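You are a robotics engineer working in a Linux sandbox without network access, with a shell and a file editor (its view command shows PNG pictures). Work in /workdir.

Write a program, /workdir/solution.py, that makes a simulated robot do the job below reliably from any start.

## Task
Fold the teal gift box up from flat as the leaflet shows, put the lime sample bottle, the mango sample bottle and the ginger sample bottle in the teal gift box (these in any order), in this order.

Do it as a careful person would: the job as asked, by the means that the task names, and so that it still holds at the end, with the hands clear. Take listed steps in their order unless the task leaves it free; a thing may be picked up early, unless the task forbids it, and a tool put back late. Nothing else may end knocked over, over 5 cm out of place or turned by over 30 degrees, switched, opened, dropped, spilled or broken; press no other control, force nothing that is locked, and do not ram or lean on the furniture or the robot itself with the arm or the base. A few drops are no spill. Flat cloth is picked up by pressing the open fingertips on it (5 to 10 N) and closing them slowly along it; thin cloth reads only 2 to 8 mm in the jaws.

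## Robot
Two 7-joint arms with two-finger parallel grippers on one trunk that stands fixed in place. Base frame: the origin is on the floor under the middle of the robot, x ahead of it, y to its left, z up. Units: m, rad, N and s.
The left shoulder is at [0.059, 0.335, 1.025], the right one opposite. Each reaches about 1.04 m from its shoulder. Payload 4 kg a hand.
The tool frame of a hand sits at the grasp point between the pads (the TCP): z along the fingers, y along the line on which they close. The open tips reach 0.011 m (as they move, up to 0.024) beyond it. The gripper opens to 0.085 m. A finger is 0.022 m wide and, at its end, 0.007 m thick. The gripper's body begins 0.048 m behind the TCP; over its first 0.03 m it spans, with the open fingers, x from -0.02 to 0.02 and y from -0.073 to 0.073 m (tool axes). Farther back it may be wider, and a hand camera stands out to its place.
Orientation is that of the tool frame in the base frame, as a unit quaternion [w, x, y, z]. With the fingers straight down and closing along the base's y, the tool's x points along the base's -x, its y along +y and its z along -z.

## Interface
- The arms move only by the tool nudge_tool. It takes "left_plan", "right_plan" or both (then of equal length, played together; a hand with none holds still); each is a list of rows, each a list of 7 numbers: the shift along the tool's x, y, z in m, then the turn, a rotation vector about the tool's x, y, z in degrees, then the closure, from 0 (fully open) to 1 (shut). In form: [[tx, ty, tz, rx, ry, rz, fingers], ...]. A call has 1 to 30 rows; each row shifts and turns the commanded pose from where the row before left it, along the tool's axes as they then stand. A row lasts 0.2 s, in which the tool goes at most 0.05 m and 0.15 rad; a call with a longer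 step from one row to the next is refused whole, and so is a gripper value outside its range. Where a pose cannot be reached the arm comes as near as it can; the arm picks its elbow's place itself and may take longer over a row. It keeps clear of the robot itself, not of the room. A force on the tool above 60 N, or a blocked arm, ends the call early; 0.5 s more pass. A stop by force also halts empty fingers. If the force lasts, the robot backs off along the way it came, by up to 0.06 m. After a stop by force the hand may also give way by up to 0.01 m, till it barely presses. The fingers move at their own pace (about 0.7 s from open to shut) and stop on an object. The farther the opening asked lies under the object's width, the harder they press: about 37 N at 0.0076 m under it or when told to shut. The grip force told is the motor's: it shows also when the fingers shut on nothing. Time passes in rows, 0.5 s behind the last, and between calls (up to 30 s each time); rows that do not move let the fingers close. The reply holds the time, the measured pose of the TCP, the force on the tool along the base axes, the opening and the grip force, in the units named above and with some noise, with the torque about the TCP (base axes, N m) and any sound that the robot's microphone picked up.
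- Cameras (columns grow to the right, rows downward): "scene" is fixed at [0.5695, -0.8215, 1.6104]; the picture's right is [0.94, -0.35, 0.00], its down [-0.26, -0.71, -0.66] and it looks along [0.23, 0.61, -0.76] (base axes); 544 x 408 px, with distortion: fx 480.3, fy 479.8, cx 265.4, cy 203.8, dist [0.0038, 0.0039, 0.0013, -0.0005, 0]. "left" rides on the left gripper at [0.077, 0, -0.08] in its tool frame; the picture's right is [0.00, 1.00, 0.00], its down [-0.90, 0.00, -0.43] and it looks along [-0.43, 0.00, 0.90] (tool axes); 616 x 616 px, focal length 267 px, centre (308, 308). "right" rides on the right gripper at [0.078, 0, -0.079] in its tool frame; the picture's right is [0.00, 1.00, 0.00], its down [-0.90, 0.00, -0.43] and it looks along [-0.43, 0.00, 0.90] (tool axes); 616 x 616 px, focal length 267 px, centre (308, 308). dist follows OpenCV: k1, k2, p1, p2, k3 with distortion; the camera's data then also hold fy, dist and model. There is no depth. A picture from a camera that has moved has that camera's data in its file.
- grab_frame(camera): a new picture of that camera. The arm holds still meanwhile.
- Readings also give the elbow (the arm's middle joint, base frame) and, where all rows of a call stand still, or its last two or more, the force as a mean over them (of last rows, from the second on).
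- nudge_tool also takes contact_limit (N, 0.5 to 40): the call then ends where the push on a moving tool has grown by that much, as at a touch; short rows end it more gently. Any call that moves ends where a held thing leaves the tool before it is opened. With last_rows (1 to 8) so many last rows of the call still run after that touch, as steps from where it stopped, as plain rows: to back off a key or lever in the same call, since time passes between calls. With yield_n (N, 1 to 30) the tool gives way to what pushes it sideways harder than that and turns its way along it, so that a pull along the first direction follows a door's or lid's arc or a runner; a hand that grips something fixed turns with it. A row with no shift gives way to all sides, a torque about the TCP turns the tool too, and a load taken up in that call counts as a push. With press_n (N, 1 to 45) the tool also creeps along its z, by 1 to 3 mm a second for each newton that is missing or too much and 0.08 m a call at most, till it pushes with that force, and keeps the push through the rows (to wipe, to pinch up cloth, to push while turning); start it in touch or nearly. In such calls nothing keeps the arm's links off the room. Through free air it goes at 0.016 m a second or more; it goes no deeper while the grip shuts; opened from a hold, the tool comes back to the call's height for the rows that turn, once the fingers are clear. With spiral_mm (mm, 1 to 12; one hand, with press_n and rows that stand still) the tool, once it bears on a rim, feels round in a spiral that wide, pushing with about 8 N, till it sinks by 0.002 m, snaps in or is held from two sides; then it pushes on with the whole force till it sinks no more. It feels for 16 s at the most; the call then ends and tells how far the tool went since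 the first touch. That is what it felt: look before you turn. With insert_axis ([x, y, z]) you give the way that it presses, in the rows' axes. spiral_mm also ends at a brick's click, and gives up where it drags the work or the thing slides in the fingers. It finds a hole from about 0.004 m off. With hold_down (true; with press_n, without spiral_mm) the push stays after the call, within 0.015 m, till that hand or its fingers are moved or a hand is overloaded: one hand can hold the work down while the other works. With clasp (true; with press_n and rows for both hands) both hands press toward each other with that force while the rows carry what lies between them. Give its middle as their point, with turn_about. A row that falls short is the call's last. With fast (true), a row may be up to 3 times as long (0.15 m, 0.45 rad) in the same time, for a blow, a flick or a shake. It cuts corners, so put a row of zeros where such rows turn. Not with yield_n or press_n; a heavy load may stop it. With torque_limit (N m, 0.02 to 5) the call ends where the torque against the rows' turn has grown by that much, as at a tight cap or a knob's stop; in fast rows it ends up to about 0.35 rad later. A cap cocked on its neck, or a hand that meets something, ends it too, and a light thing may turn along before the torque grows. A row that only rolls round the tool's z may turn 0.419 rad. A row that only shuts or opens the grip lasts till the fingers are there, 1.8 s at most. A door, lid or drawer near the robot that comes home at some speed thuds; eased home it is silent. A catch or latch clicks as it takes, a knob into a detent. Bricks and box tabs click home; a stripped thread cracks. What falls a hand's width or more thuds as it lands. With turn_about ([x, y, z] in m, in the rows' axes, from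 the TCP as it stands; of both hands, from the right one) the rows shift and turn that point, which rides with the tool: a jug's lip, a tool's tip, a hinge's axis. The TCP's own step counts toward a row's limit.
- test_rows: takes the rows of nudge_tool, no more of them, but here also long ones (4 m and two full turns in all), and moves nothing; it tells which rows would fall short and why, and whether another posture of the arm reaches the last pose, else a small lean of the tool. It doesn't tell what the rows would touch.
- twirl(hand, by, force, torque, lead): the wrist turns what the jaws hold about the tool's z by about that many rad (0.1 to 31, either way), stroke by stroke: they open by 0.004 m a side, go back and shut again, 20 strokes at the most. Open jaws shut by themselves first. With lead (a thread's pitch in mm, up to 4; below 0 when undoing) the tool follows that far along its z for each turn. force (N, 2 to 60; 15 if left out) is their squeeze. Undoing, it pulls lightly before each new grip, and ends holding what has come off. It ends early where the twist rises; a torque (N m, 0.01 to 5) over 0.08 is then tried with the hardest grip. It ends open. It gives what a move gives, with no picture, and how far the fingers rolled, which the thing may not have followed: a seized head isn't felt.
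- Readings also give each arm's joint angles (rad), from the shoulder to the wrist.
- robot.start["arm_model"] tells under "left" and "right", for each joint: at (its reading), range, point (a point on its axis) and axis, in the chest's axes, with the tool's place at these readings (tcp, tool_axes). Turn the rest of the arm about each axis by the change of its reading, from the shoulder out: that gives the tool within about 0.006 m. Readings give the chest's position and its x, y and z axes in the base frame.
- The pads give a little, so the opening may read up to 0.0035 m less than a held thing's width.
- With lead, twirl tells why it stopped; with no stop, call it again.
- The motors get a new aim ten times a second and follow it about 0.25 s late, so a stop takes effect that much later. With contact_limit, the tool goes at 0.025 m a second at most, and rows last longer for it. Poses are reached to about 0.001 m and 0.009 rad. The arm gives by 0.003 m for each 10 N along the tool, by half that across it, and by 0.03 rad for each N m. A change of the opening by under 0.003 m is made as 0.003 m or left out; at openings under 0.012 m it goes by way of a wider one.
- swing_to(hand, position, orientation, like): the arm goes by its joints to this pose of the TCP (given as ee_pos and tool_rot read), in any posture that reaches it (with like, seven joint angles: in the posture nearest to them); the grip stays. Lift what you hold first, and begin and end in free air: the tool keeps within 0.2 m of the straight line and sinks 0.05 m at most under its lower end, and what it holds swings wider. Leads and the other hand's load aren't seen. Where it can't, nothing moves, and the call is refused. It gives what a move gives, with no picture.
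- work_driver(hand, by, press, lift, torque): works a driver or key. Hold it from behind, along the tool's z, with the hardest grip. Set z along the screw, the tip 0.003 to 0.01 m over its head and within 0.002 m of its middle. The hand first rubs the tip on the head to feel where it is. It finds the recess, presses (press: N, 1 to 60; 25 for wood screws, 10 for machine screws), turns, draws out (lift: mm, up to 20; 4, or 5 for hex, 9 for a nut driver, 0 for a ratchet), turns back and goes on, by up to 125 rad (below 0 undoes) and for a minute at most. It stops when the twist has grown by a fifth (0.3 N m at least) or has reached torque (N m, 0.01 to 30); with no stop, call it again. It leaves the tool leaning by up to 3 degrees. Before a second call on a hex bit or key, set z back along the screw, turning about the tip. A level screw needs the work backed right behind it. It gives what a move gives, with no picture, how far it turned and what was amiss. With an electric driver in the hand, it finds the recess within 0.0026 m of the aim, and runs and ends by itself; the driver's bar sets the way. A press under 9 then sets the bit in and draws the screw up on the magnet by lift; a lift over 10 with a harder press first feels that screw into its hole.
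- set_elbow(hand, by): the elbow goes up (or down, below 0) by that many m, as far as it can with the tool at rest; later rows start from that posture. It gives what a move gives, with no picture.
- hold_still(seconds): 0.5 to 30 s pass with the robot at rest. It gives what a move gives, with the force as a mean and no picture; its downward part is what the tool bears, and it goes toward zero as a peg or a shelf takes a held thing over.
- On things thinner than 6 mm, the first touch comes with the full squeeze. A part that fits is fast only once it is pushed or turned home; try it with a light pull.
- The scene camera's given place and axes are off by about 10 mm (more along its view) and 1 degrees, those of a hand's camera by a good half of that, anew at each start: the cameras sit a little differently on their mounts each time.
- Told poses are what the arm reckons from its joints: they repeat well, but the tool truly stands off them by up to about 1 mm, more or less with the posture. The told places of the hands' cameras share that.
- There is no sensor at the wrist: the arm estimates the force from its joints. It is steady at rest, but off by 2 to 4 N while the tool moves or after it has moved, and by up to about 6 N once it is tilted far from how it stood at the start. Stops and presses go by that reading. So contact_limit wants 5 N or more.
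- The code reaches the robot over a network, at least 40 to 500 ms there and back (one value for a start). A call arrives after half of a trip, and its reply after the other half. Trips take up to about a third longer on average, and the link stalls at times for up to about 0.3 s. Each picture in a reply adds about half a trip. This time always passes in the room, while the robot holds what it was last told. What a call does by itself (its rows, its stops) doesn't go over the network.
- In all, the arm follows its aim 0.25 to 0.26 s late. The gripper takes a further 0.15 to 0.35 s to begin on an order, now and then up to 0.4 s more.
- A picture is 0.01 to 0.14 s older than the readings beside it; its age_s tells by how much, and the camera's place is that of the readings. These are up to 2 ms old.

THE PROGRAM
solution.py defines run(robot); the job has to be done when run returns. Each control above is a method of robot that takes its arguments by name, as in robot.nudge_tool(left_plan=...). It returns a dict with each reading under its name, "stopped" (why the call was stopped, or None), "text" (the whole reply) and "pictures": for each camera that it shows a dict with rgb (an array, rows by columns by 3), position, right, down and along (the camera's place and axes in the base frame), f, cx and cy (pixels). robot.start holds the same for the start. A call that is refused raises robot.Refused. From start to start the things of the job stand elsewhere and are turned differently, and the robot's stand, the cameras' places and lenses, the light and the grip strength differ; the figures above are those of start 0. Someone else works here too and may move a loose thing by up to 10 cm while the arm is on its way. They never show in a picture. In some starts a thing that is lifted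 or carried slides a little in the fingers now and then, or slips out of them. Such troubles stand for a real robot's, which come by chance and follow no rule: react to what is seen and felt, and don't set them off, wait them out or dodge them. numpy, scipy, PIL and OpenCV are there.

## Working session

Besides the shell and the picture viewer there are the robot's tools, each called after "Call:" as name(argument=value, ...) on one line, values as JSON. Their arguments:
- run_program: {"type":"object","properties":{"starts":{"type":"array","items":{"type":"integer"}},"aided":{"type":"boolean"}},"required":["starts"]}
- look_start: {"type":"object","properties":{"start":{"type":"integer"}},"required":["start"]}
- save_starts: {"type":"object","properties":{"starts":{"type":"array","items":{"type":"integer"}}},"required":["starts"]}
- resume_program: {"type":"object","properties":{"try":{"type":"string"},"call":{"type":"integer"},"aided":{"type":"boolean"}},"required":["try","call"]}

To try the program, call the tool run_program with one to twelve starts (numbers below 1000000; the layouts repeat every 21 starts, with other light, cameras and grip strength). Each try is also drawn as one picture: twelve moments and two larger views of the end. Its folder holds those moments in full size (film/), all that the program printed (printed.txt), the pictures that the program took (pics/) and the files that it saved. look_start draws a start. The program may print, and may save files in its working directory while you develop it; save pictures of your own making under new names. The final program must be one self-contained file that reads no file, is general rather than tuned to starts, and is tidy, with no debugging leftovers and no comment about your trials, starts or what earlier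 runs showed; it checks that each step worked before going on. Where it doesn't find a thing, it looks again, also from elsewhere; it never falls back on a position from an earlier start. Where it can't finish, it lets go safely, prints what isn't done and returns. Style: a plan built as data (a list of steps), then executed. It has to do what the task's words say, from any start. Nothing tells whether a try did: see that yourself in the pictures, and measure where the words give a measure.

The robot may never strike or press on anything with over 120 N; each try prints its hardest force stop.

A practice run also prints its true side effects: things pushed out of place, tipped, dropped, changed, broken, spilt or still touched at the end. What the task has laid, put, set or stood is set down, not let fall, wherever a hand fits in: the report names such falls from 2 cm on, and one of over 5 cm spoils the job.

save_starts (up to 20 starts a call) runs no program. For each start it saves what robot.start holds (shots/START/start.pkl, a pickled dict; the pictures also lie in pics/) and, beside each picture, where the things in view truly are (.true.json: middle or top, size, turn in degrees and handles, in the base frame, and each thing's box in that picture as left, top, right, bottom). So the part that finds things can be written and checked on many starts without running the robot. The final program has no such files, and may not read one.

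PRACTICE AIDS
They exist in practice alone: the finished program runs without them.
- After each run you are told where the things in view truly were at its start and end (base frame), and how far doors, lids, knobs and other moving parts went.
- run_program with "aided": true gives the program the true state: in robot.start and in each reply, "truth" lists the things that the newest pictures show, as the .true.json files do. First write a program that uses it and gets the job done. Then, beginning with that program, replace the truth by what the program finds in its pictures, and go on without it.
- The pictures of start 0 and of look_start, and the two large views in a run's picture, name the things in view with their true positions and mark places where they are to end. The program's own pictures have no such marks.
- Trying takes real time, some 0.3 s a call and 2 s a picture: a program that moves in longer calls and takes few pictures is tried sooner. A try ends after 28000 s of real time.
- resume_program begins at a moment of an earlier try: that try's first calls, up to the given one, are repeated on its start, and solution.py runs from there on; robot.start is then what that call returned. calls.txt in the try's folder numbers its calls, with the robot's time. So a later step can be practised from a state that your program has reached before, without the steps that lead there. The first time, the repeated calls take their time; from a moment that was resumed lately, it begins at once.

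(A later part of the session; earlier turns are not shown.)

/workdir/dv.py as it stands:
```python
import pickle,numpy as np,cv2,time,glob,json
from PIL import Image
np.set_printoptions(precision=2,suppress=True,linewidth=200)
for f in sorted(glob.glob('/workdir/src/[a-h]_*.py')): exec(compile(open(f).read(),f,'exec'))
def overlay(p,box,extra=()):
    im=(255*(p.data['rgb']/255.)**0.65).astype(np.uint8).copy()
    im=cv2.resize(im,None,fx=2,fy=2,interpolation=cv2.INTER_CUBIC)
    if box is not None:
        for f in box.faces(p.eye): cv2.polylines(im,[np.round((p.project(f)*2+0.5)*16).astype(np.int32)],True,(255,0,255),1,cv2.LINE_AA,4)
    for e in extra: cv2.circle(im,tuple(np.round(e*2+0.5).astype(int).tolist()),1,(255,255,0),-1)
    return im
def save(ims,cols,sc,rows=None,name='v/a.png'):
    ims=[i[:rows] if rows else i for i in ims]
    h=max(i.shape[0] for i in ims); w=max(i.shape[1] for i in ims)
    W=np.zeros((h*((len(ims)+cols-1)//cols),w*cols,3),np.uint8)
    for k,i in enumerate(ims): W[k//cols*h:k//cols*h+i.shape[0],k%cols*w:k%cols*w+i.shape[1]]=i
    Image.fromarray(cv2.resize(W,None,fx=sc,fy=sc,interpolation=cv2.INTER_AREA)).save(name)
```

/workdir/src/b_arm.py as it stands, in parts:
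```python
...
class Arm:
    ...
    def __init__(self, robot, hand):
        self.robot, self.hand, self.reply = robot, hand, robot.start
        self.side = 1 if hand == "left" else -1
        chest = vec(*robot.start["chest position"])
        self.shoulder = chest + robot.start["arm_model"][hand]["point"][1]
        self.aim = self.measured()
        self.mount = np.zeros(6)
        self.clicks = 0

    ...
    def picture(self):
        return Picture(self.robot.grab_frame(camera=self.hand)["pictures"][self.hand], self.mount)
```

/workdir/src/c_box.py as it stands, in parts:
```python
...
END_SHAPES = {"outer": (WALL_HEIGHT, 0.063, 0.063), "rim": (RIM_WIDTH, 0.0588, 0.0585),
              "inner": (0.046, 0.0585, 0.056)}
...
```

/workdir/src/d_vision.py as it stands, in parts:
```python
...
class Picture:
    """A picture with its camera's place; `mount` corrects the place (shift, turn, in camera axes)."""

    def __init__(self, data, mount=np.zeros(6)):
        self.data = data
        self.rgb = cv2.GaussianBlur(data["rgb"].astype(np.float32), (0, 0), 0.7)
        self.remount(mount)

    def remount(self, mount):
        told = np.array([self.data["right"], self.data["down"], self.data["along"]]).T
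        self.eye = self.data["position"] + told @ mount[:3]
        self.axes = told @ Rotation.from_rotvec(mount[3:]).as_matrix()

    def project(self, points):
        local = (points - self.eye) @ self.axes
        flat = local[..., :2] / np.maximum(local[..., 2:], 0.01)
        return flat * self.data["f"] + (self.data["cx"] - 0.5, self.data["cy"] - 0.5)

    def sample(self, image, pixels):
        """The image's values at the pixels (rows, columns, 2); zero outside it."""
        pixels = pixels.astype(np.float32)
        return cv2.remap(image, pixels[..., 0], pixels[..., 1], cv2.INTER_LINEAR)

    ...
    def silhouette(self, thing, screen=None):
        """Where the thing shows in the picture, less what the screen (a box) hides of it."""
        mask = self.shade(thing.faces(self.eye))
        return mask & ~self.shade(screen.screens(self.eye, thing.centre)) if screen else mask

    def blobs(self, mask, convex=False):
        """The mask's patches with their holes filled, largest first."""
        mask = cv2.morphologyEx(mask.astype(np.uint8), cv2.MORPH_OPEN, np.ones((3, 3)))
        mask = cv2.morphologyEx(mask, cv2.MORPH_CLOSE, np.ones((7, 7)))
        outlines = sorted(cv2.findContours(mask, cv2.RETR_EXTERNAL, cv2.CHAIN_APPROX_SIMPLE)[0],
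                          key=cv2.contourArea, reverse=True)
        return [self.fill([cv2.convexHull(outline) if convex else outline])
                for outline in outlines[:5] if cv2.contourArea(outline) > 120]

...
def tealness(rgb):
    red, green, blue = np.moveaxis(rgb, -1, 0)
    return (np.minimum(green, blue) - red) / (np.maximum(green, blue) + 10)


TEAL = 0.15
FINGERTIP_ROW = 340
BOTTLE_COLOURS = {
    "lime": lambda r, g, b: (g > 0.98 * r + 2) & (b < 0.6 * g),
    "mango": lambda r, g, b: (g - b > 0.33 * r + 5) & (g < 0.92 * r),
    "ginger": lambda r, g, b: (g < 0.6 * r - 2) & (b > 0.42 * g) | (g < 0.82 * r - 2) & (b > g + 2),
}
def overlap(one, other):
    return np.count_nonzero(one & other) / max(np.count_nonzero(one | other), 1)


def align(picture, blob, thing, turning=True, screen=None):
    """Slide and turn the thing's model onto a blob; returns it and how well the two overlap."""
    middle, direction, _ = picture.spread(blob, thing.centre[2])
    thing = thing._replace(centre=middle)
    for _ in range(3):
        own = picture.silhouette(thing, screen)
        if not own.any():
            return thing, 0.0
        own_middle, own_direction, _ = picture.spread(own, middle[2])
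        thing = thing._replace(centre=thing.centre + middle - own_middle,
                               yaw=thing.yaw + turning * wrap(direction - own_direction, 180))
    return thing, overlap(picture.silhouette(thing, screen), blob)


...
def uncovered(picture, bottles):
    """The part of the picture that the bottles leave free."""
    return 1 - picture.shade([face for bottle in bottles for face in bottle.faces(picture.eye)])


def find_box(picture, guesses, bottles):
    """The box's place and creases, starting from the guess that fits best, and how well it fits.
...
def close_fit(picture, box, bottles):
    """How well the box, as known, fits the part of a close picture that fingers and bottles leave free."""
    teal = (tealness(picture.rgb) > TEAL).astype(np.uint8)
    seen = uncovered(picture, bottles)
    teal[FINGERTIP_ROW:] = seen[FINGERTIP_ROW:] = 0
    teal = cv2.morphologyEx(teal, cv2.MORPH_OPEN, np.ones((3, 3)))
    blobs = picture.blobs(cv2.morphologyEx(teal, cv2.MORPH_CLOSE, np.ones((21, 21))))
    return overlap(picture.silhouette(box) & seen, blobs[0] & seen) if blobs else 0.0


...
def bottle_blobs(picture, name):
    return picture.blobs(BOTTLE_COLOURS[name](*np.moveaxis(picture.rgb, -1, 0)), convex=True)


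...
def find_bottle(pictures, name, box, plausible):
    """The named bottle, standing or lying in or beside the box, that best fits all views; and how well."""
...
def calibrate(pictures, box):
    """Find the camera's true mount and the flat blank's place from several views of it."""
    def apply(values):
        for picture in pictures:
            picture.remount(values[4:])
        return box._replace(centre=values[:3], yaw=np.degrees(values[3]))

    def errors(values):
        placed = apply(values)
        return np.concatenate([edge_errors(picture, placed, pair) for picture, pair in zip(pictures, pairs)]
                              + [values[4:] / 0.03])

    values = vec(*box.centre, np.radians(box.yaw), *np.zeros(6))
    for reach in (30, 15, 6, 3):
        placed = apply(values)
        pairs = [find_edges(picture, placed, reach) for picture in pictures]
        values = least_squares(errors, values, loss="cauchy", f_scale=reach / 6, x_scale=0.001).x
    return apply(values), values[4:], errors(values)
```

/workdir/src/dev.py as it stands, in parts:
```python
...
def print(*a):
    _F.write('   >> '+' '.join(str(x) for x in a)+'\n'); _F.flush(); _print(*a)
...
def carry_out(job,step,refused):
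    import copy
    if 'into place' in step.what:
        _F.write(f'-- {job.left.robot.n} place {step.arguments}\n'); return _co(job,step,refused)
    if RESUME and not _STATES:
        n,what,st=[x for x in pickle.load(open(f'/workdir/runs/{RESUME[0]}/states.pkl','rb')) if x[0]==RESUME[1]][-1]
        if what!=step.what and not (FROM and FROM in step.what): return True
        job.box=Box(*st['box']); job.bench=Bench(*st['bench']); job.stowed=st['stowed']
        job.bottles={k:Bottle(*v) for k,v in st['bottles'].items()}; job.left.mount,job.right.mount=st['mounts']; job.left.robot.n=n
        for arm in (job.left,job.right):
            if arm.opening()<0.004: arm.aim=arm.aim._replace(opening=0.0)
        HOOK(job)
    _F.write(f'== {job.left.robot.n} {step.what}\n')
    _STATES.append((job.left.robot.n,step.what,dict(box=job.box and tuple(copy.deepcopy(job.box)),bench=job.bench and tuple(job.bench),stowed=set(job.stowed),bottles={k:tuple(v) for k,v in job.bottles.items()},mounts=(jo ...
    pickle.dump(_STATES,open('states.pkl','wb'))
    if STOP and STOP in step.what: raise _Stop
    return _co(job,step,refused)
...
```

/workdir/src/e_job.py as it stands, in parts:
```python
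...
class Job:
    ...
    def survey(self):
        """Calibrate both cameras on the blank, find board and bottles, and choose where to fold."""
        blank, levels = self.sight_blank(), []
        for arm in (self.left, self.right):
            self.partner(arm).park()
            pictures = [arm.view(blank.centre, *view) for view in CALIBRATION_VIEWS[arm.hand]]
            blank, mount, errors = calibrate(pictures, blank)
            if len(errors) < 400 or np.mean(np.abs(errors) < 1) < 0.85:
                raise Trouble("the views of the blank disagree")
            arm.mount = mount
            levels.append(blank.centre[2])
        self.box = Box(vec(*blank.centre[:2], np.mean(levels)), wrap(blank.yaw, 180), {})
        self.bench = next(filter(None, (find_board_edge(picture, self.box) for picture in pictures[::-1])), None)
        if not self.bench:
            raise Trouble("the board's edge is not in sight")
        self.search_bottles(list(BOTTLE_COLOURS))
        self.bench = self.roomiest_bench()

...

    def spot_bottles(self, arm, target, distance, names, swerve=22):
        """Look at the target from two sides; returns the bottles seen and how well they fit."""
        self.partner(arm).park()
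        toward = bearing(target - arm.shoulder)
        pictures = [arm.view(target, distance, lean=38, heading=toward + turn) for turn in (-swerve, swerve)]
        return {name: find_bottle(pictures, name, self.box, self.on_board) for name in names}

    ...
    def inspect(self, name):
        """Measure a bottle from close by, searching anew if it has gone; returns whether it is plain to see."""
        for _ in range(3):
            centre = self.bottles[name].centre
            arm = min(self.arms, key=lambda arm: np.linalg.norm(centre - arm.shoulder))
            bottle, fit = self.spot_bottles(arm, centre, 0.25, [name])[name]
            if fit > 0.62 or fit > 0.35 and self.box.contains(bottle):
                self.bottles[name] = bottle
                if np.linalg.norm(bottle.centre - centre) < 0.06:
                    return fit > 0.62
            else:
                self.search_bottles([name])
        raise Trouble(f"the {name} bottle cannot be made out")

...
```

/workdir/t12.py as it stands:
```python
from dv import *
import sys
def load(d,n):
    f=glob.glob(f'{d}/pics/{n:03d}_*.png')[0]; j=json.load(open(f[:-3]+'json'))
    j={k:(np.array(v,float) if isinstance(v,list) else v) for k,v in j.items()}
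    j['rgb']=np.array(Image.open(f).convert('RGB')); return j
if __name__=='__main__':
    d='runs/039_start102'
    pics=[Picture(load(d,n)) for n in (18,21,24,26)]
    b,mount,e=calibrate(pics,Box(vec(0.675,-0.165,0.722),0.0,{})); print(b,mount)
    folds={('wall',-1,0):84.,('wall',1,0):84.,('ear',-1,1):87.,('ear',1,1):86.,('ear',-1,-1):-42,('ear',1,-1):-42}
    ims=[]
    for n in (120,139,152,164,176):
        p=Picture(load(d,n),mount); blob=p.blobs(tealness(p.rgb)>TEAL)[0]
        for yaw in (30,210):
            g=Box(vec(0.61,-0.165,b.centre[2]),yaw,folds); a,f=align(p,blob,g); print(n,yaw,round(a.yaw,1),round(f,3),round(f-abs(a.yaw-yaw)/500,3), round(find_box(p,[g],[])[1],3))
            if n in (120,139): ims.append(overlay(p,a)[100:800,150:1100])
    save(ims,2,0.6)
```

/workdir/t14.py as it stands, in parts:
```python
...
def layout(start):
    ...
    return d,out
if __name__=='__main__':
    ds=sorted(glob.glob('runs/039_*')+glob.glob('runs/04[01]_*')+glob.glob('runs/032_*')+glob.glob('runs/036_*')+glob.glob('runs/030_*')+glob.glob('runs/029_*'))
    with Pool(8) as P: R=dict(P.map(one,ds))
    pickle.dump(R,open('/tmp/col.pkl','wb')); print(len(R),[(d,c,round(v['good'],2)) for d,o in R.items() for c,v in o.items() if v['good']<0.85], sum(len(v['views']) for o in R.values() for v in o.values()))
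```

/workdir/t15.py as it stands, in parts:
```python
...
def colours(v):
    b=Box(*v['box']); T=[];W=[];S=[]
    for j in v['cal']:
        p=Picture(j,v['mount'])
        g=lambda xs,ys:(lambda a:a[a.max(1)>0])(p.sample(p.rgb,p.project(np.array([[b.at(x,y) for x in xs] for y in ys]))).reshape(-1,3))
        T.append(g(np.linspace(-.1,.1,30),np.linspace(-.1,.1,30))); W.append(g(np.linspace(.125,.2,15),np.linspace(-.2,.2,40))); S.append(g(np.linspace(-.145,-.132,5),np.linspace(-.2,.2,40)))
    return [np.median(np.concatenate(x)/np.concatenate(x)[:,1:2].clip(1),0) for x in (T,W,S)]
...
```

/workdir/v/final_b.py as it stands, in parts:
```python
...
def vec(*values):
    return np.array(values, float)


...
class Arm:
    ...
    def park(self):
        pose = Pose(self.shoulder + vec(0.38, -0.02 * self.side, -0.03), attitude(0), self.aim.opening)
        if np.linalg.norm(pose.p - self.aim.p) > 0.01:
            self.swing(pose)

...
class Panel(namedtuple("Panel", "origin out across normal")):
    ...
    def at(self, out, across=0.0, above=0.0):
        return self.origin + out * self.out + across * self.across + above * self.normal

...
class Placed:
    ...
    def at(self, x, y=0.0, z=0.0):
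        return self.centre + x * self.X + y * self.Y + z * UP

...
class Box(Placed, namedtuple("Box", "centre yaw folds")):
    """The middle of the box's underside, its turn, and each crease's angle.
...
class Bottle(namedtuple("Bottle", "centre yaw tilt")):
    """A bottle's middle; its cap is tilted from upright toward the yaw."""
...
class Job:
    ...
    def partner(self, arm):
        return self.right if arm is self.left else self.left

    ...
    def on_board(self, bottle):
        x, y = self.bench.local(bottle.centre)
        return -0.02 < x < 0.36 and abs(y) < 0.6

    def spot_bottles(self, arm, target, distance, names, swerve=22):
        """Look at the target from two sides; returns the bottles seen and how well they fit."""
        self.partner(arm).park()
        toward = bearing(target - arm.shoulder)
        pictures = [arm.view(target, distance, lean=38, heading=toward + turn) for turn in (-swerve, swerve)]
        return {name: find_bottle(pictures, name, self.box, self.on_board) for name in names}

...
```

```bash
cd /workdir && python3 - <<'EOF'
def edit(p,*pairs):
    s=open(p).read()
    for old,new in pairs:
        assert s.count(old)==1,old
        s=s.replace(old,new)
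    open(p,'w').write(s)
edit('src/b_arm.py',
 ("        self.mount = np.zeros(6)\n","        self.mount, self.gains = np.zeros(6), np.ones(3)\n"),
 ('''["pictures"][self.hand], self.mount)''','''["pictures"][self.hand], self.mount, self.gains)'''))
edit('src/d_vision.py',
 ('''    """A picture with its camera's place; `mount` corrects the place (shift, turn, in camera axes)."""

    def __init__(self, data, mount=np.zeros(6)):
        self.data = data
        self.rgb = cv2.GaussianBlur(data["rgb"].astype(np.float32), (0, 0), 0.7)
''','''    """A picture; `mount` corrects its camera's place (shift, turn, in camera axes), `gains` its colours."""

    def __init__(self, data, mount=np.zeros(6), gains=np.ones(3)):
        self.data = data
        self.rgb = cv2.GaussianBlur((data["rgb"] * gains).astype(np.float32), (0, 0), 0.7)
'''),
 ('''TEAL = 0.15
''','''TEAL = 0.15
CARD_TINT = vec(0.456, 1.0, 1.15)
'''),
 ('''    return apply(values), values[4:], errors(values)
''','''    return apply(values), values[4:], errors(values)


def colour_gains(pictures, blank):
    """Gains that take out a camera's colour cast, judged by the teal of the blank's floor."""
    spots = np.array([[blank.at(x, y) for x in np.linspace(-0.1, 0.1, 30)] for y in np.linspace(-0.1, 0.1, 30)])
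    seen = np.concatenate([picture.sample(picture.data["rgb"], picture.project(spots)) for picture in pictures])
    seen = seen[seen[..., 1] > 10].astype(float)
    return CARD_TINT / np.median(seen / seen[:, 1:2], axis=0)
'''))
edit('src/e_job.py',
 ("            arm.mount = mount\n","            arm.mount, arm.gains = mount, colour_gains(pictures, blank)\n"),
 ('''        for _ in range(3):
            centre = self.bottles[name].centre
''','''        for swerve in (22, 38, 10):
            centre = self.bottles[name].centre
'''),
 ("self.spot_bottles(arm, centre, 0.25, [name])[name]","self.spot_bottles(arm, centre, 0.25, [name], swerve)[name]"),
 ("def spot_bottles(self, arm, target, distance, names, swerve=22):","def spot_bottles(self, arm, target, distance, names, swerve):"))
edit('src/dev.py',
 ("job.left.mount,job.right.mount=st['mounts'];","job.left.mount,job.right.mount=st['mounts']; job.left.gains,job.right.gains=st.get('gains',(np.ones(3),)*2);"),
 ("mounts=(job.left.mount,job.right.mount)","mounts=(job.left.mount,job.right.mount),gains=(job.left.gains,job.right.gains)"))
EOF
cat > t16.py <<'EOF'
from dv import *
import dv
R=pickle.load(open('/tmp/col.pkl','rb'))
V=[]; G=[]
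for d,o in R.items():
    for c,v in o.items():
        g=colour_gains([Picture(j,v['mount']) for j in v['cal']],Box(*v['box'])); G.append(g)
        for n,k,close,j,t in v['views']: V.append((d[5:],c,n,k,close,j,Bottle(*t),v['mount'],g))
print('gains',np.percentile(G,[0,50,100],axis=0))
def score(tag,use,rules={}):
    keep=dict(BOTTLE_COLOURS); BOTTLE_COLOURS.update(rules); S={k:[] for k in keep}
    for d,c,n,k,close,j,t,m,g in V:
        if rules and k not in rules: continue
        p=Picture(j,m,g if use else np.ones(3)); bl=bottle_blobs(p,k)
        f=max([align(p,b,t,False)[1] for b in bl if overlap(p.silhouette(t),b)>0.1],default=0)
        S[k].append((round(float(f),2),d[4:].replace('start',''),n))
    BOTTLE_COLOURS.update(keep)
    for k,s in S.items():
        if s: s.sort(); print(tag,k,len(s),'p10',s[len(s)//10][0],'med',s[len(s)//2][0],s[:5])
if __name__=='__main__':
    score('raw',0); score('wb',1)
    for a,bb in((0.95,0.6),(0.92,0.6),(0.89,0.6),(0.92,0.68)): score(f'wb {a} {bb}',1,{'lime':lambda r,g,b:(g>a*r+2)&(b<bb*g)})
    for a in(0.88,): score(f'wb {a}',1,{'mango':lambda r,g,b:(g-b>0.33*r+5)&(g<a*r)})
EOF
python3 t16.py
```

```text
gains [[0.86 1.   0.92]
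 [1.   1.   1.  ]
 [1.11 1.   1.1 ]]
raw lime 91 p10 0.85 med 0.91 [(0.0, '12', 223), (0.0, '12', 241), (0.0, '12', 282), (0.17, '116', 253), (0.34, '40412', 292)]
raw mango 85 p10 0.91 med 0.94 [(0.89, '2', 254), (0.9, '107', 283), (0.9, '11', 263), (0.9, '117', 293), (0.91, '107', 280)]
raw ginger 85 p10 0.88 med 0.91 [(0.75, '314159', 295), (0.85, '11', 311), (0.86, '314159', 293), (0.87, '9', 295), (0.87, '9', 314)]
wb lime 91 p10 0.88 med 0.91 [(0.0, '12', 223), (0.0, '12', 241), (0.0, '12', 282), (0.18, '116', 253), (0.86, '107', 261)]
wb mango 85 p10 0.91 med 0.94 [(0.89, '107', 283), (0.89, '11', 263), (0.89, '2', 254), (0.9, '117', 293), (0.9, '2', 252)]
wb ginger 85 p10 0.89 med 0.91 [(0.71, '314159', 295), (0.86, '117', 311), (0.88, '117', 313), (0.89, '0', 279), (0.89, '0', 281)]
wb 0.95 0.6 lime 91 p10 0.89 med 0.92 [(0.0, '12', 223), (0.0, '12', 241), (0.0, '12', 282), (0.28, '116', 253), (0.88, '107', 261)]
wb 0.92 0.6 lime 91 p10 0.9 med 0.94 [(0.0, '12', 223), (0.0, '12', 241), (0.0, '12', 282), (0.29, '116', 253), (0.89, '107', 261)]
wb 0.89 0.6 lime 91 p10 0.91 med 0.95 [(0.0, '12', 223), (0.0, '12', 241), (0.0, '12', 282), (0.29, '116', 253), (0.89, '117', 274)]
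wb 0.92 0.68 lime 91 p10 0.92 med 0.95 [(0.0, '12', 223), (0.0, '12', 241), (0.0, '12', 282), (0.29, '116', 253), (0.9, '107', 261)]
wb 0.88 mango 85 p10 0.91 med 0.94 [(0.89, '107', 283), (0.89, '11', 263), (0.89, '2', 254), (0.9, '117', 293), (0.9, '2', 252)]
```

```bash
cd /workdir && cat > t17.py <<'EOF'
from t16 import *
ims=[]
for d,c,n,k,close,j,t,m,g in V:
    if (d[4:].replace('start',''),n,k) in(('12',223,'lime'),('12',282,'lime'),('116',253,'lime'),('314159',295,'ginger')):
        p=Picture(j,m,g); print(d,c,n,k); u=p.project(t.centre).astype(int); im=(255*(np.clip(p.rgb,0,255)/255.)**0.7).astype(np.uint8); mm=im.copy()
        mm[BOTTLE_COLOURS[k](*np.moveaxis(p.rgb,-1,0))]=(255,0,255); cv2.circle(im,tuple(u.tolist()),3,(255,0,0),-1)
        x0,y0=max(u[0]-150,0),max(u[1]-100,0)
        ims.append(np.concatenate([im[y0:y0+200,x0:x0+300],mm[y0:y0+200,x0:x0+300]],1))
save(ims,2,1.0)
EOF
python3 t17.py
```

```text
gains [[0.86 1.   0.92]
 [1.   1.   1.  ]
 [1.11 1.   1.1 ]]
032_start12 right 223 lime
032_start12 right 282 lime
040_start116 left 253 lime
041_start314159 right 295 ginger
```

View /workdir/v/a.png

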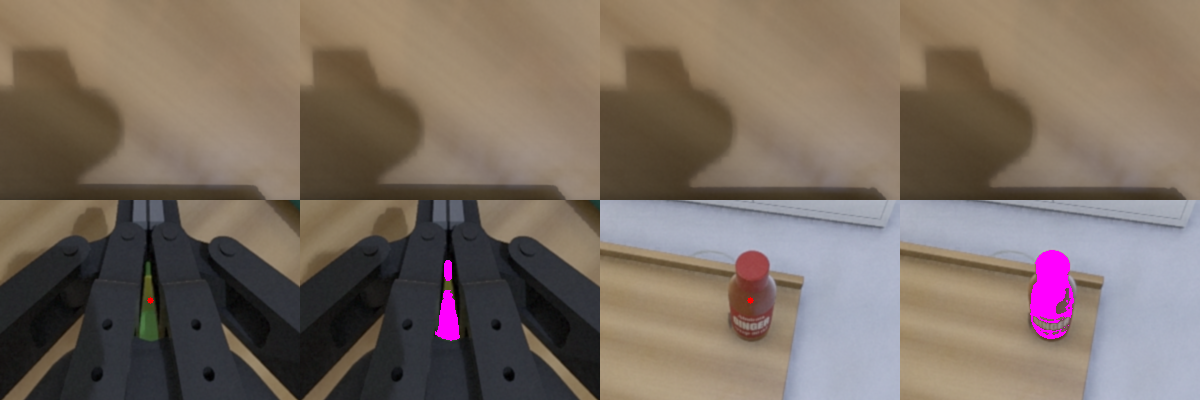

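```bash
cd /workdir && cat > t18.py <<'EOF'
from t16 import *
V=[v for v in V if not((v[0].endswith('start12') and v[2] in(223,241,282)) or (v[0].endswith('116') and v[2]==253))]
def blobs(p,rule,gap):
    mask=cv2.morphologyEx(rule(*np.moveaxis(p.rgb,-1,0)).astype(np.uint8),cv2.MORPH_OPEN,np.ones((3,3)))
    return p.blobs(cv2.morphologyEx(mask,cv2.MORPH_CLOSE,np.ones((gap,gap))),True)
RULES={'lime':[lambda r,g,b:(g>0.92*r+2)&(b<0.66*g)],
 'mango':[BOTTLE_COLOURS['mango'],lambda r,g,b:(g-b>0.33*r+5)&(g<0.88*r)],
 'ginger':[BOTTLE_COLOURS['ginger'],lambda r,g,b:(g<0.6*r-2)&(b>0.36*g)|(g<0.82*r-2)&(b>g+2)]}
casts=[vec(1,1,1),vec(1.06,1,.95),vec(.94,1,1.05)]
S={}
for d,c,n,k,close,j,t,m,g in V:
    for ci,cast in enumerate(casts):
        p=Picture(j,m,g*cast); sil=p.silhouette(t)
        for name,rules in RULES.items():
            if name!=k and ci: continue
            for ri,rule in enumerate(rules):
                for gap in(7,15):
                    f=max([align(p,b,t,False)[1] for b in blobs(p,rule,gap) if overlap(sil,b)>0.1],default=0)
                    S.setdefault((name,ri,gap,k,ci),[]).append(f)
for key in sorted(S):
    s=np.sort(S[key]); print(key,(s[:3].round(2),np.median(s).round(2)) if key[0]==key[3] else ('false max',s[-3:].round(2)))
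EOF
time python3 t18.py
```

```text
gains [[0.86 1.   0.92]
 [1.   1.   1.  ]
 [1.11 1.   1.1 ]]
('ginger', 0, 7, 'ginger', 0) (array([0.71, 0.86, 0.88]), np.float64(0.91))
('ginger', 0, 7, 'ginger', 1) (array([0.9, 0.9, 0.9]), np.float64(0.93))
('ginger', 0, 7, 'ginger', 2) (array([0.67, 0.7 , 0.73]), np.float64(0.89))
('ginger', 0, 7, 'lime', 0) ('false max', array([0, 0, 0]))
('ginger', 0, 7, 'mango', 0) ('false max', array([0, 0, 0]))
('ginger', 0, 15, 'ginger', 0) (array([0.86, 0.88, 0.89]), np.float64(0.91))
('ginger', 0, 15, 'ginger', 1) (array([0.9, 0.9, 0.9]), np.float64(0.93))
('ginger', 0, 15, 'ginger', 2) (array([0.84, 0.85, 0.86]), np.float64(0.89))
('ginger', 0, 15, 'lime', 0) ('false max', array([0, 0, 0]))
('ginger', 0, 15, 'mango', 0) ('false max', array([0, 0, 0]))
('ginger', 1, 7, 'ginger', 0) (array([0.71, 0.86, 0.88]), np.float64(0.91))
('ginger', 1, 7, 'ginger', 1) (array([0.9, 0.9, 0.9]), np.float64(0.93))
('ginger', 1, 7, 'ginger', 2) (array([0.67, 0.7 , 0.73]), np.float64(0.89))
('ginger', 1, 7, 'lime', 0) ('false max', array([0, 0, 0]))
('ginger', 1, 7, 'mango', 0) ('false max', array([0, 0, 0]))
('ginger', 1, 15, 'ginger', 0) (array([0.86, 0.88, 0.89]), np.float64(0.91))
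('ginger', 1, 15, 'ginger', 1) (array([0.9, 0.9, 0.9]), np.float64(0.93))
('ginger', 1, 15, 'ginger', 2) (array([0.84, 0.85, 0.86]), np.float64(0.89))
('ginger', 1, 15, 'lime', 0) ('false max', array([0, 0, 0]))
('ginger', 1, 15, 'mango', 0) ('false max', array([0, 0, 0]))
('lime', 0, 7, 'ginger', 0) ('false max', array([0, 0, 0]))
('lime', 0, 7, 'lime', 0) (array([0.9 , 0.91, 0.91]), np.float64(0.95))
('lime', 0, 7, 'lime', 1) (array([0.88, 0.89, 0.89]), np.float64(0.92))
('lime', 0, 7, 'lime', 2) (array([0.9 , 0.92, 0.92]), np.float64(0.96))
('lime', 0, 7, 'mango', 0) ('false max', array([0, 0, 0]))
('lime', 0, 15, 'ginger', 0) ('false max', array([0, 0, 0]))
('lime', 0, 15, 'lime', 0) (array([0.9 , 0.91, 0.91]), np.float64(0.95))
('lime', 0, 15, 'lime', 1) (array([0.88, 0.89, 0.89]), np.float64(0.92))
('lime', 0, 15, 'lime', 2) (array([0.9 , 0.92, 0.92]), np.float64(0.96))
('lime', 0, 15, 'mango', 0) ('false max', array([0, 0, 0]))
('mango', 0, 7, 'ginger', 0) ('false max', array([0, 0, 0]))
('mango', 0, 7, 'lime', 0) ('false max', array([0, 0, 0]))
('mango', 0, 7, 'mango', 0) (array([0.89, 0.89, 0.89]), np.float64(0.94))
('mango', 0, 7, 'mango', 1) (array([0.89, 0.89, 0.89]), np.float64(0.94))
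('mango', 0, 7, 'mango', 2) (array([0.89, 0.9 , 0.9 ]), np.float64(0.94))
('mango', 0, 15, 'ginger', 0) ('false max', array([0, 0, 0]))
('mango', 0, 15, 'lime', 0) ('false max', array([0, 0, 0]))
('mango', 0, 15, 'mango', 0) (array([0.89, 0.89, 0.89]), np.float64(0.94))
('mango', 0, 15, 'mango', 1) (array([0.89, 0.89, 0.89]), np.float64(0.94))
('mango', 0, 15, 'mango', 2) (array([0.89, 0.9 , 0.9 ]), np.float64(0.94))
('mango', 1, 7, 'ginger', 0) ('false max', array([0, 0, 0]))
('mango', 1, 7, 'lime', 0) ('false max', array([0, 0, 0]))
('mango', 1, 7, 'mango', 0) (array([0.89, 0.89, 0.89]), np.float64(0.94))
('mango', 1, 7, 'mango', 1) (array([0.89, 0.89, 0.89]), np.float64(0.94))
('mango', 1, 7, 'mango', 2) (array([0.87, 0.89, 0.89]), np.float64(0.94))
('mango', 1, 15, 'ginger', 0) ('false max', array([0, 0, 0]))
('mango', 1, 15, 'lime', 0) ('false max', array([0, 0, 0]))
('mango', 1, 15, 'mango', 0) (array([0.89, 0.89, 0.89]), np.float64(0.94))
('mango', 1, 15, 'mango', 1) (array([0.89, 0.89, 0.89]), np.float64(0.94))
('mango', 1, 15, 'mango', 2) (array([0.87, 0.89, 0.89]), np.float64(0.94))
real	0m13.601s
user	0m13.938s
sys	0m2.055s
```

```bash
cd /workdir && cp src/d_vision.py /tmp/d_old.py && python3 - <<'EOF'
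def edit(p,*pairs):
    s=open(p).read()
    for old,new in pairs:
        assert s.count(old)==1,old
        s=s.replace(old,new)
    open(p,'w').write(s)
edit('src/d_vision.py',
 ('''    def blobs(self, mask, convex=False):
        """The mask's patches with their holes filled, largest first."""
''','''    def blobs(self, mask, gap=7, convex=False):
        """The mask's patches with narrow gaps bridged and their holes filled, largest first."""
'''),
 ("cv2.MORPH_CLOSE, np.ones((7, 7)))","cv2.MORPH_CLOSE, np.ones((gap, gap)))"),
 ('''    teal = (tealness(picture.rgb) > TEAL).astype(np.uint8)
    seen = uncovered(picture, bottles)
    teal[FINGERTIP_ROW:] = seen[FINGERTIP_ROW:] = 0
    teal = cv2.morphologyEx(teal, cv2.MORPH_OPEN, np.ones((3, 3)))
    blobs = picture.blobs(cv2.morphologyEx(teal, cv2.MORPH_CLOSE, np.ones((21, 21))))
''','''    teal, seen = tealness(picture.rgb) > TEAL, uncovered(picture, bottles)
    teal[FINGERTIP_ROW:] = seen[FINGERTIP_ROW:] = 0
    blobs = picture.blobs(teal, gap=21)
'''),
 ("(g > 0.98 * r + 2) & (b < 0.6 * g)","(g > 0.92 * r + 2) & (b < 0.66 * g)"),
 ("(g < 0.92 * r),","(g < 0.9 * r),"),
 ("-1, 0)), convex=True)","-1, 0)), gap=15, convex=True)"))
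EOF
cat > t19.py <<'EOF'
from t12 import *
import t14
R=pickle.load(open('/tmp/col.pkl','rb'))
OLD={'__name__':'o'}
for f in ['src/a_base.py','src/c_box.py','/tmp/d_old.py']: exec(open(f).read(),OLD)
def ld(f):
    j=json.load(open(f[:-3]+'json')); j={k:(np.array(v,float) if isinstance(v,list) else v) for k,v in j.items()}
    j['rgb']=np.array(Image.open(f).convert('RGB')); return j
F={k:[] for k in ('box','lime','mango','ginger')}; E=[]; SV={k:[] for k in BOTTLE_COLOURS}
for d,o in R.items():
    if d[5:8] not in('040','041'): continue
    L=t14.layout(int(d.split('start')[1]))
    G={c:colour_gains([Picture(j,v['mount']) for j in v['cal']],Box(*v['box'])) for c,v in o.items()}
    # survey pairs
    blank=Box(*o['right']['box']); plaus=lambda b:0.53<b.centre[0]<0.92 and abs(b.centre[1]-blank.centre[1])<0.6
    best={k:[(0,9),(0,9)] for k in BOTTLE_COLOURS}
    for c in('left','right'):
        fs=sorted(glob.glob(d+f'/pics/0[2-4]?_{c}.png')); fs=[f for f in fs if int(f.split('/')[-1][:3])>27][:2]
        js=[ld(f) for f in fs]
        for k in BOTTLE_COLOURS:
            if k not in L: continue
            for i,(b,f) in enumerate((OLD['find_bottle']([OLD['Picture'](j,o[c]['mount']) for j in js],k,OLD['Box'](*blank),plaus),find_bottle([Picture(j,o[c]['mount'],G[c]) for j in js],k,blank,plaus))):
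                if b: best[k][i]=max(best[k][i],(round(float(f),2),round(float(np.linalg.norm(b.centre[:2]-L[k])*1e3))))
    for k in best:
        if k in L: SV[k].append(best[k])
    if d.endswith('40412'): continue
    f=max(glob.glob(d+'/pics/*_right.png'),key=lambda f:int(f.split('/')[-1].split('_')[0])); j=ld(f)
    p=Picture(j,o['right']['mount'],G['right']); q=OLD['Picture'](j,o['right']['mount'])
    folds={**{('wall',s,0):89.5 for s in(-1,1)},**{('ear',s,e):90 for s in(-1,1) for e in(-1,1)},**{(n,0,e):90 for n in END_SHAPES for e in(-1,1)}}
    box,_=find_box(p,[Box(vec(0.66,p.eye[1],blank.centre[2]),0.,folds)],[])
    bs={k:find_bottle([p],k,box,box.contains) for k in BOTTLE_COLOURS}
    F['box'].append((find_box(q,[box],[b for b,_ in bs.values()])[1],find_box(p,[box],[b for b,_ in bs.values()])[1]))
    for k in BOTTLE_COLOURS: F[k].append((OLD['find_bottle']([q],k,box,box.contains)[1],bs[k][1])); E.append(bs[k][0].tilt)
for k,v in F.items(): print('in box',k,'old',np.percentile(np.array(v)[:,0],[0,50]),'new',np.percentile(np.array(v)[:,1],[0,50]))
print('tilts',set(E))
for k,v in SV.items(): print('survey',k,'old',sorted(x[0] for x in v)[:4],'new',sorted(x[1] for x in v)[:4],'max err',max(x[1][1] for x in v))
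EOF
time python3 t19.py
```

```text
in box box old [0.93 0.95] new [0.93 0.95]
in box lime old [0.86 0.92] new [0.78 0.95]
in box mango old [0.81 0.9 ] new [0.79 0.93]
in box ginger old [0.67 0.88] new [0.71 0.87]
tilts {0.0}
survey lime old [(0.49, 1), (0.58, 0), (0.69, 3), (0.79, 4)] new [(0.84, 7), (0.85, 1), (0.85, 3), (0.86, 0)] max err 7
survey mango old [(0.9, 4), (0.91, 0), (0.91, 2), (0.91, 2)] new [(0.9, 0), (0.9, 2), (0.9, 2), (0.9, 3)] max err 4
survey ginger old [(0.83, 31), (0.85, 37), (0.86, 4), (0.86, 6)] new [(0.82, 1), (0.85, 7), (0.85, 37), (0.86, 37)] max err 37
real	0m24.355s
user	0m24.608s
sys	0m2.309s
```

```bash
cd /workdir && cat > t20.py <<'EOF'
from t12 import *
import t14
R=pickle.load(open('/tmp/col.pkl','rb'))
def ld(f):
    j=json.load(open(f[:-3]+'json')); j={k:(np.array(v,float) if isinstance(v,list) else v) for k,v in j.items()}
    j['rgb']=np.array(Image.open(f).convert('RGB')); return j
ims=[]
for d,o in R.items():
    if d[5:8] not in('039','040','041'): continue
    L=t14.layout(int(d.split('start')[1]))
    G={c:colour_gains([Picture(j,v['mount']) for j in v['cal']],Box(*v['box'])) for c,v in o.items()}
    blank=Box(*o['right']['box']); plaus=lambda b:0.53<b.centre[0]<0.92 and abs(b.centre[1]-blank.centre[1])<0.6
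    for c in('left','right'):
        fs=sorted(glob.glob(d+f'/pics/0[2-4]?_{c}.png')); fs=[f for f in fs if int(f.split('/')[-1][:3])>27][:2]
        ps=[Picture(ld(f),o[c]['mount'],G[c]) for f in fs]
        for k in BOTTLE_COLOURS:
            b,f=find_bottle(ps,k,blank,plaus)
            if b and k in L and f>0.55 and np.linalg.norm(b.centre[:2]-L[k])>0.012:
                print(d,c,k,round(f,2),b.centre*1e3,b.tilt,L[k]*1e3,[x[-13:] for x in fs])
                if len(ims)<4:
                  for p in ps:
                    im=(255*(np.clip(p.rgb,0,255)/255.)**0.7).astype(np.uint8); cv2.drawContours(im,cv2.findContours(p.silhouette(b),0,1)[0],-1,(0,0,255)); ims.append(im[:400])
if ims: save(ims,2,0.8)
EOF
python3 t20.py
```

```text
runs/039_start106 left ginger 0.84 [ 863.95 -308.76  741.84] 90.0 [ 841. -279.] ['/030_left.png', '/033_left.png']
runs/041_start420001 left ginger 0.85 [ 863.07 -309.    741.7 ] 90.0 [ 841. -279.] ['/030_left.png', '/033_left.png']
runs/041_start678901 left ginger 0.86 [ 875.65 -279.4   741.23] 90.0 [ 852. -251.] ['/030_left.png', '/033_left.png']
```

```bash
cd /workdir && python3 - <<'EOF'
def edit(p,*pairs):
    s=open(p).read()
    for old,new in pairs:
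        assert s.count(old)==1,old
        s=s.replace(old,new)
    open(p,'w').write(s)
edit('src/e_job.py',
 ('''        """Look at the target from two sides; returns the bottles seen and how well they fit."""
        self.partner(arm).park()
''','''        """Look at the target from two sides; returns the bottles seen about it and how well they fit."""
        def plausible(bottle):
            return self.on_board(bottle) and np.linalg.norm(bottle.centre - target) < 0.3

        self.partner(arm).park()
'''),
 ("find_bottle(pictures, name, self.box, self.on_board)","find_bottle(pictures, name, self.box, plausible)"))
EOF
./mk final; awk 'length>120' solution.py | wc -l; cp solution.py v/final_c.py; diff v/final_b.py solution.py | grep -c '^[<>]'
```

```text
1295 solution.py
0
52
```

Call:
run_program(starts=[40412,2001,2002,2003,2004,2005,2006,2007,2008,2009,2010,2011])

```text
start 40412: the program ran to its end; ended at 818 s after 343 calls; force stops 0; side effects: none; picture: runs/042_start40412/film.png
truly, at the start (base frame, m): teal gift box middle [0.679, -0.115, 0.723], turned -89.0 degrees; lime sample bottle middle [0.649, 0.139, 0.768], turned 148.0 degrees; teal gift box inside top [0.683, -0.114, 0.725], turned -89.0 degrees; mango sample bottle middle [0.847, 0.19, 0.768], turned -154.0 degrees; ginger sample bottle middle [0.831, -0.114, 0.768], turned 77.0 degrees; teal gift box right front ear middle [0.596, -0.252, 0.723], turned to 0.0 degrees (shut 90.0, open 0.0); teal gift box right inner wall middle [0.681, -0.306, 0.723], turned to 0.0 degrees (shut 90.0, open 0.0); teal gift box right wall top middle [0.681, -0.279, 0.723], turned to 0.0 degrees (shut 90.0, open 0.0); teal gift box right outer wall middle [0.68, -0.252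, 0.723], turned to 0.0 degrees (shut 90.0, open 0.0); teal gift box front wall middle [0.594, -0.115, 0.723], turned to 0.0 degrees (shut 90.0, open 0.0); teal gift box right back ear middle [0.765, -0.251, 0.723], turned to 0.0 degrees (shut 90.0, open 0.0); teal gift box left front ear middle [0.594, 0.022, 0.723], turned to 0.0 degrees (shut 90.0, open 0.0); teal gift box left inner wall middle [0.678, 0.077, 0.723], turned to 0.0 degrees (shut 90.0, open 0.0); teal gift box left wall top middle [0.678, 0.05, 0.723], turned to 0.0 degrees (shut 90.0, open 0.0); teal gift box left outer wall middle [0.678, 0.023, 0.723], turned to 0.0 degrees (shut 90.0, open 0.0); bamboo board middle [0.734, -0.114, 0.722], turned -89.0 degrees
truly, at the end (base frame, m): teal gift box middle [0.665, -0.21, 0.723], turned -90.0 degrees; lime sample bottle middle [0.688, -0.21, 0.771], turned 166.0 degrees; teal gift box inside top [0.669, -0.21, 0.725], turned -90.0 degrees; mango sample bottle middle [0.648, -0.158, 0.771], turned -144.0 degrees; ginger sample bottle middle [0.641, -0.263, 0.771], turned 57.0 degrees; teal gift box front wall middle [0.604, -0.21, 0.748], turned to 90.0 degrees (shut 90.0, open 0.0); teal gift box right wall top middle [0.666, -0.32, 0.771], turned to 92.4 degrees (shut 90.0, open 0.0); teal gift box right inner wall middle [0.666, -0.316, 0.748], turned to 86.8 degrees (shut 90.0, open 0.0); teal gift box right outer wall middle [0.666, -0.323, 0.748], turned to 89.4 degrees (shut 90.0, open 0.0); teal gift box left wall top middle [0.665, -0.099, 0.771], turned to 92.4 degrees (shut 90.0, open 0.0); teal gift box back wall middle [0.727, -0.209, 0.748], turned to 90.0 degrees (shut 90.0, open 0.0); teal gift box left inner wall middle [0.665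, -0.103, 0.748], turned to 86.8 degrees (shut 90.0, open 0.0); teal gift box left outer wall middle [0.665, -0.096, 0.748], turned to 89.4 degrees (shut 90.0, open 0.0)
truly, parts that move: teal gift box right front ear turns from 90 (shut) to 0 (open) degrees: 0 at the start, -76.3 to 169.8 on the way, 89.5 at the end; teal gift box right inner wall turns from 90 (shut) to 0 (open) degrees: 0 at the start, 0 to 102 on the way, 86.8 at the end; teal gift box right wall top turns from 90 (shut) to 0 (open) degrees: 0 at the start, 0 to 93.8 on the way, 92.4 at the end; teal gift box right outer wall turns from 90 (shut) to 0 (open) degrees: 0 at the start, 0 to 90.7 on the way, 89.4 at the end; teal gift box front wall turns from 90 (shut) to 0 (open) degrees: 0 at the start, 0 to 160.5 on the way, 90 at the end; teal gift box right back ear turns from 90 (shut) to 0 (open) degrees: 0 at the start, -76.2 to 168.6 on the way, 89.5 at the end; teal gift box left front ear turns from 90 (shut) to 0 (open) degrees: 0 at the start, -76.3 to 169.8 on the way, 89.5 at the end; teal gift box left inner wall turns from 90 (shut) to 0 (open) degrees: 0 at the start, 0 to 109.1 on the way, 86.8 at the end
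put the first bottle in the box: the left arm was stopped: out of reach
The box is folded and holds the three bottles.

start 2001: the program ran to its end; ended at 690 s after 286 calls; force stops 0; side effects: none; picture: runs/042_start2001/film.png
truly, at the start (base frame, m): teal gift box middle [0.675, -0.065, 0.723], turned -90.0 degrees; lime sample bottle middle [0.762, 0.337, 0.768], turned 84.0 degrees; teal gift box inside top [0.679, -0.065, 0.725], turned -90.0 degrees; mango sample bottle middle [0.709, 0.225, 0.768], turned 1.0 degrees; ginger sample bottle middle [0.839, -0.35, 0.768], turned -153.0 degrees; teal gift box right front ear middle [0.591, -0.202, 0.723], turned to 0.0 degrees (shut 90.0, open 0.0); teal gift box front wall middle [0.589, -0.065, 0.723], turned to 0.0 degrees (shut 90.0, open 0.0); teal gift box right outer wall middle [0.675, -0.203, 0.723], turned to 0.0 degrees (shut 90.0, open 0.0); teal gift box right wall top middle [0.675, -0.23, 0.723], turned to 0.0 degrees (shut 90.0, open 0.0); teal gift box right inner wall middle [0.675, -0.257, 0.723], turned to 0.0 degrees (shut 90.0, open 0.0); teal gift box right back ear middle [0.759, -0.202, 0.723], turned to 0.0 degrees (shut 90.0, open 0.0); bamboo board middle [0.73, -0.065, 0.722], turned -90.0 degrees; teal gift box left front ear middle [0.591, 0.072, 0.723], turned to 0.0 degrees (shut 90.0, open 0.0); teal gift box back wall middle [0.761, -0.065, 0.723], turned to 0.0 degrees (shut 90.0, open 0.0); teal gift box left outer wall middle [0.675, 0.072, 0.723], turned to 0.0 degrees (shut 90.0, open 0.0); teal gift box left wall top middle [0.675, 0.1, 0.723], turned to 0.0 degrees (shut 90.0, open 0.0)
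truly, at the end (base frame, m): teal gift box middle [0.649, -0.146, 0.723], turned -81.0 degrees; lime sample bottle middle [0.616, -0.098, 0.771], turned 100.0 degrees; teal gift box inside top [0.653, -0.146, 0.725], turned -81.0 degrees; mango sample bottle middle [0.671, -0.141, 0.771], turned 17.0 degrees; ginger sample bottle middle [0.637, -0.203, 0.771], turned -139.0 degrees; teal gift box right front ear middle [0.632, -0.26, 0.746], turned to 89.5 degrees (shut 90.0, open 0.0); teal gift box right wall top middle [0.666, -0.255, 0.771], turned to 92.1 degrees (shut 90.0, open 0.0); teal gift box front wall middle [0.588, -0.156, 0.748], turned to 89.7 degrees (shut 90.0, open 0.0); teal gift box right outer wall middle [0.666, -0.258, 0.748], turned to 89.4 degrees (shut 90.0, open 0.0); teal gift box right inner wall middle [0.665, -0.251, 0.748], turned to 87.0 degrees (shut 90.0, open 0.0); teal gift box left wall top middle [0.632, -0.037, 0.771], turned to 92.2 degrees (shut 90.0, open 0.0); teal gift box back wall middle [0.71, -0.137, 0.748], turned to 89.5 degrees (shut 90.0, open 0.0); teal gift box left inner wall middle [0.632, -0.041, 0.748], turned to 86.9 degrees (shut 90.0, open 0.0); teal gift box left outer wall middle [0.631, -0.034, 0.748], turned to 89.4 degrees (shut 90.0, open 0.0)
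truly, parts that move: teal gift box right front ear turns from 90 (shut) to 0 (open) degrees: 0 at the start, -73.6 to 164.1 on the way, 89.5 at the end; teal gift box front wall turns from 90 (shut) to 0 (open) degrees: 0 at the start, 0 to 160 on the way, 89.7 at the end; teal gift box right outer wall turns from 90 (shut) to 0 (open) degrees: 0 at the start, 0 to 90.9 on the way, 89.4 at the end; teal gift box right wall top turns from 90 (shut) to 0 (open) degrees: 0 at the start, 0 to 93.7 on the way, 92.1 at the end; teal gift box right inner wall turns from 90 (shut) to 0 (open) degrees: 0 at the start, 0 to 109.3 on the way, 87 at the end; teal gift box right back ear turns from 90 (shut) to 0 (open) degrees: 0 at the start, -76.3 to 172 on the way, 89.5 at the end; teal gift box left front ear turns from 90 (shut) to 0 (open) degrees: 0 at the start, -73.6 to 172 on the way, 89.5 at the end; teal gift box back wall turns from 90 (shut) to 0 (open) degrees: 0 at the start, 0 to 160.5 on the way, 89.5 at the end
put the second bottle in the box: the lime bottle did not reach its place (it found no footing)
The box is folded and holds the three bottles.

start 2002: the program ran to its end; ended at 691 s after 294 calls; force stops 0; side effects: none; picture: runs/042_start2002/film.png
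truly, at the start (base frame, m): teal gift box middle [0.675, -0.115, 0.723], turned -90.0 degrees; lime sample bottle middle [0.707, 0.209, 0.768], turned -161.0 degrees; teal gift box inside top [0.679, -0.115, 0.725], turned -90.0 degrees; mango sample bottle middle [0.819, 0.063, 0.768], turned 104.0 degrees; ginger sample bottle middle [0.862, -0.255, 0.768], turned -35.0 degrees; teal gift box right front ear middle [0.591, -0.252, 0.723], turned to 0.0 degrees (shut 90.0, open 0.0); teal gift box right inner wall middle [0.675, -0.307, 0.723], turned to 0.0 degrees (shut 90.0, open 0.0); teal gift box right wall top middle [0.675, -0.28, 0.723], turned to 0.0 degrees (shut 90.0, open 0.0); teal gift box right outer wall middle [0.675, -0.253, 0.723], turned to 0.0 degrees (shut 90.0, open 0.0); teal gift box left front ear middle [0.591, 0.022, 0.723], turned to 0.0 degrees (shut 90.0, open 0.0); teal gift box left inner wall middle [0.675, 0.076, 0.723], turned to 0.0 degrees (shut 90.0, open 0.0); teal gift box left wall top middle [0.675, 0.05, 0.723], turned to 0.0 degrees (shut 90.0, open 0.0); teal gift box left outer wall middle [0.675, 0.022, 0.723], turned to 0.0 degrees (shut 90.0, open 0.0); teal gift box front wall middle [0.589, -0.115, 0.723], turned to 0.0 degrees (shut 90.0, open 0.0); teal gift box right back ear middle [0.759, -0.252, 0.723], turned to 0.0 degrees (shut 90.0, open 0.0); teal gift box left back ear middle [0.759, 0.022, 0.723], turned to 0.0 degrees (shut 90.0, open 0.0)
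truly, at the end (base frame, m): teal gift box middle [0.66, -0.115, 0.723], turned -90.0 degrees; lime sample bottle middle [0.64, -0.063, 0.771], turned -155.0 degrees; mango sample bottle middle [0.684, -0.114, 0.771], turned 94.0 degrees; ginger sample bottle middle [0.638, -0.168, 0.771], turned -45.0 degrees; teal gift box right wall top middle [0.661, -0.225, 0.771], turned to 92.1 degrees (shut 90.0, open 0.0); teal gift box right outer wall middle [0.661, -0.228, 0.748], turned to 89.4 degrees (shut 90.0, open 0.0); teal gift box right inner wall middle [0.661, -0.221, 0.748], turned to 87.0 degrees (shut 90.0, open 0.0); teal gift box front wall middle [0.599, -0.115, 0.748], turned to 89.8 degrees (shut 90.0, open 0.0); teal gift box back wall middle [0.722, -0.114, 0.748], turned to 89.8 degrees (shut 90.0, open 0.0); teal gift box left wall top middle [0.66, -0.004, 0.771], turned to 92.6 degrees (shut 90.0, open 0.0)
truly, parts that move: teal gift box right front ear turns from 90 (shut) to 0 (open) degrees: 0 at the start, -75.6 to 167.4 on the way, 89.5 at the end; teal gift box right inner wall turns from 90 (shut) to 0 (open) degrees: 0 at the start, 0 to 109 on the way, 87 at the end; teal gift box right wall top turns from 90 (shut) to 0 (open) degrees: 0 at the start, 0 to 97.3 on the way, 92.1 at the end; teal gift box right outer wall turns from 90 (shut) to 0 (open) degrees: 0 at the start, 0 to 90.7 on the way, 89.4 at the end; teal gift box left front ear turns from 90 (shut) to 0 (open) degrees: 0 at the start, -75.6 to 171.2 on the way, 89.5 at the end; teal gift box left inner wall turns from 90 (shut) to 0 (open) degrees: 0 at the start, 0 to 108.1 on the way, 86.5 at the end; teal gift box left wall top turns from 90 (shut) to 0 (open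) degrees: 0 at the start, 0 to 98.5 on the way, 92.6 at the end; teal gift box left outer wall turns from 90 (shut) to 0 (open) degrees: 0 at the start, 0 to 90.6 on the way, 89.4 at the end
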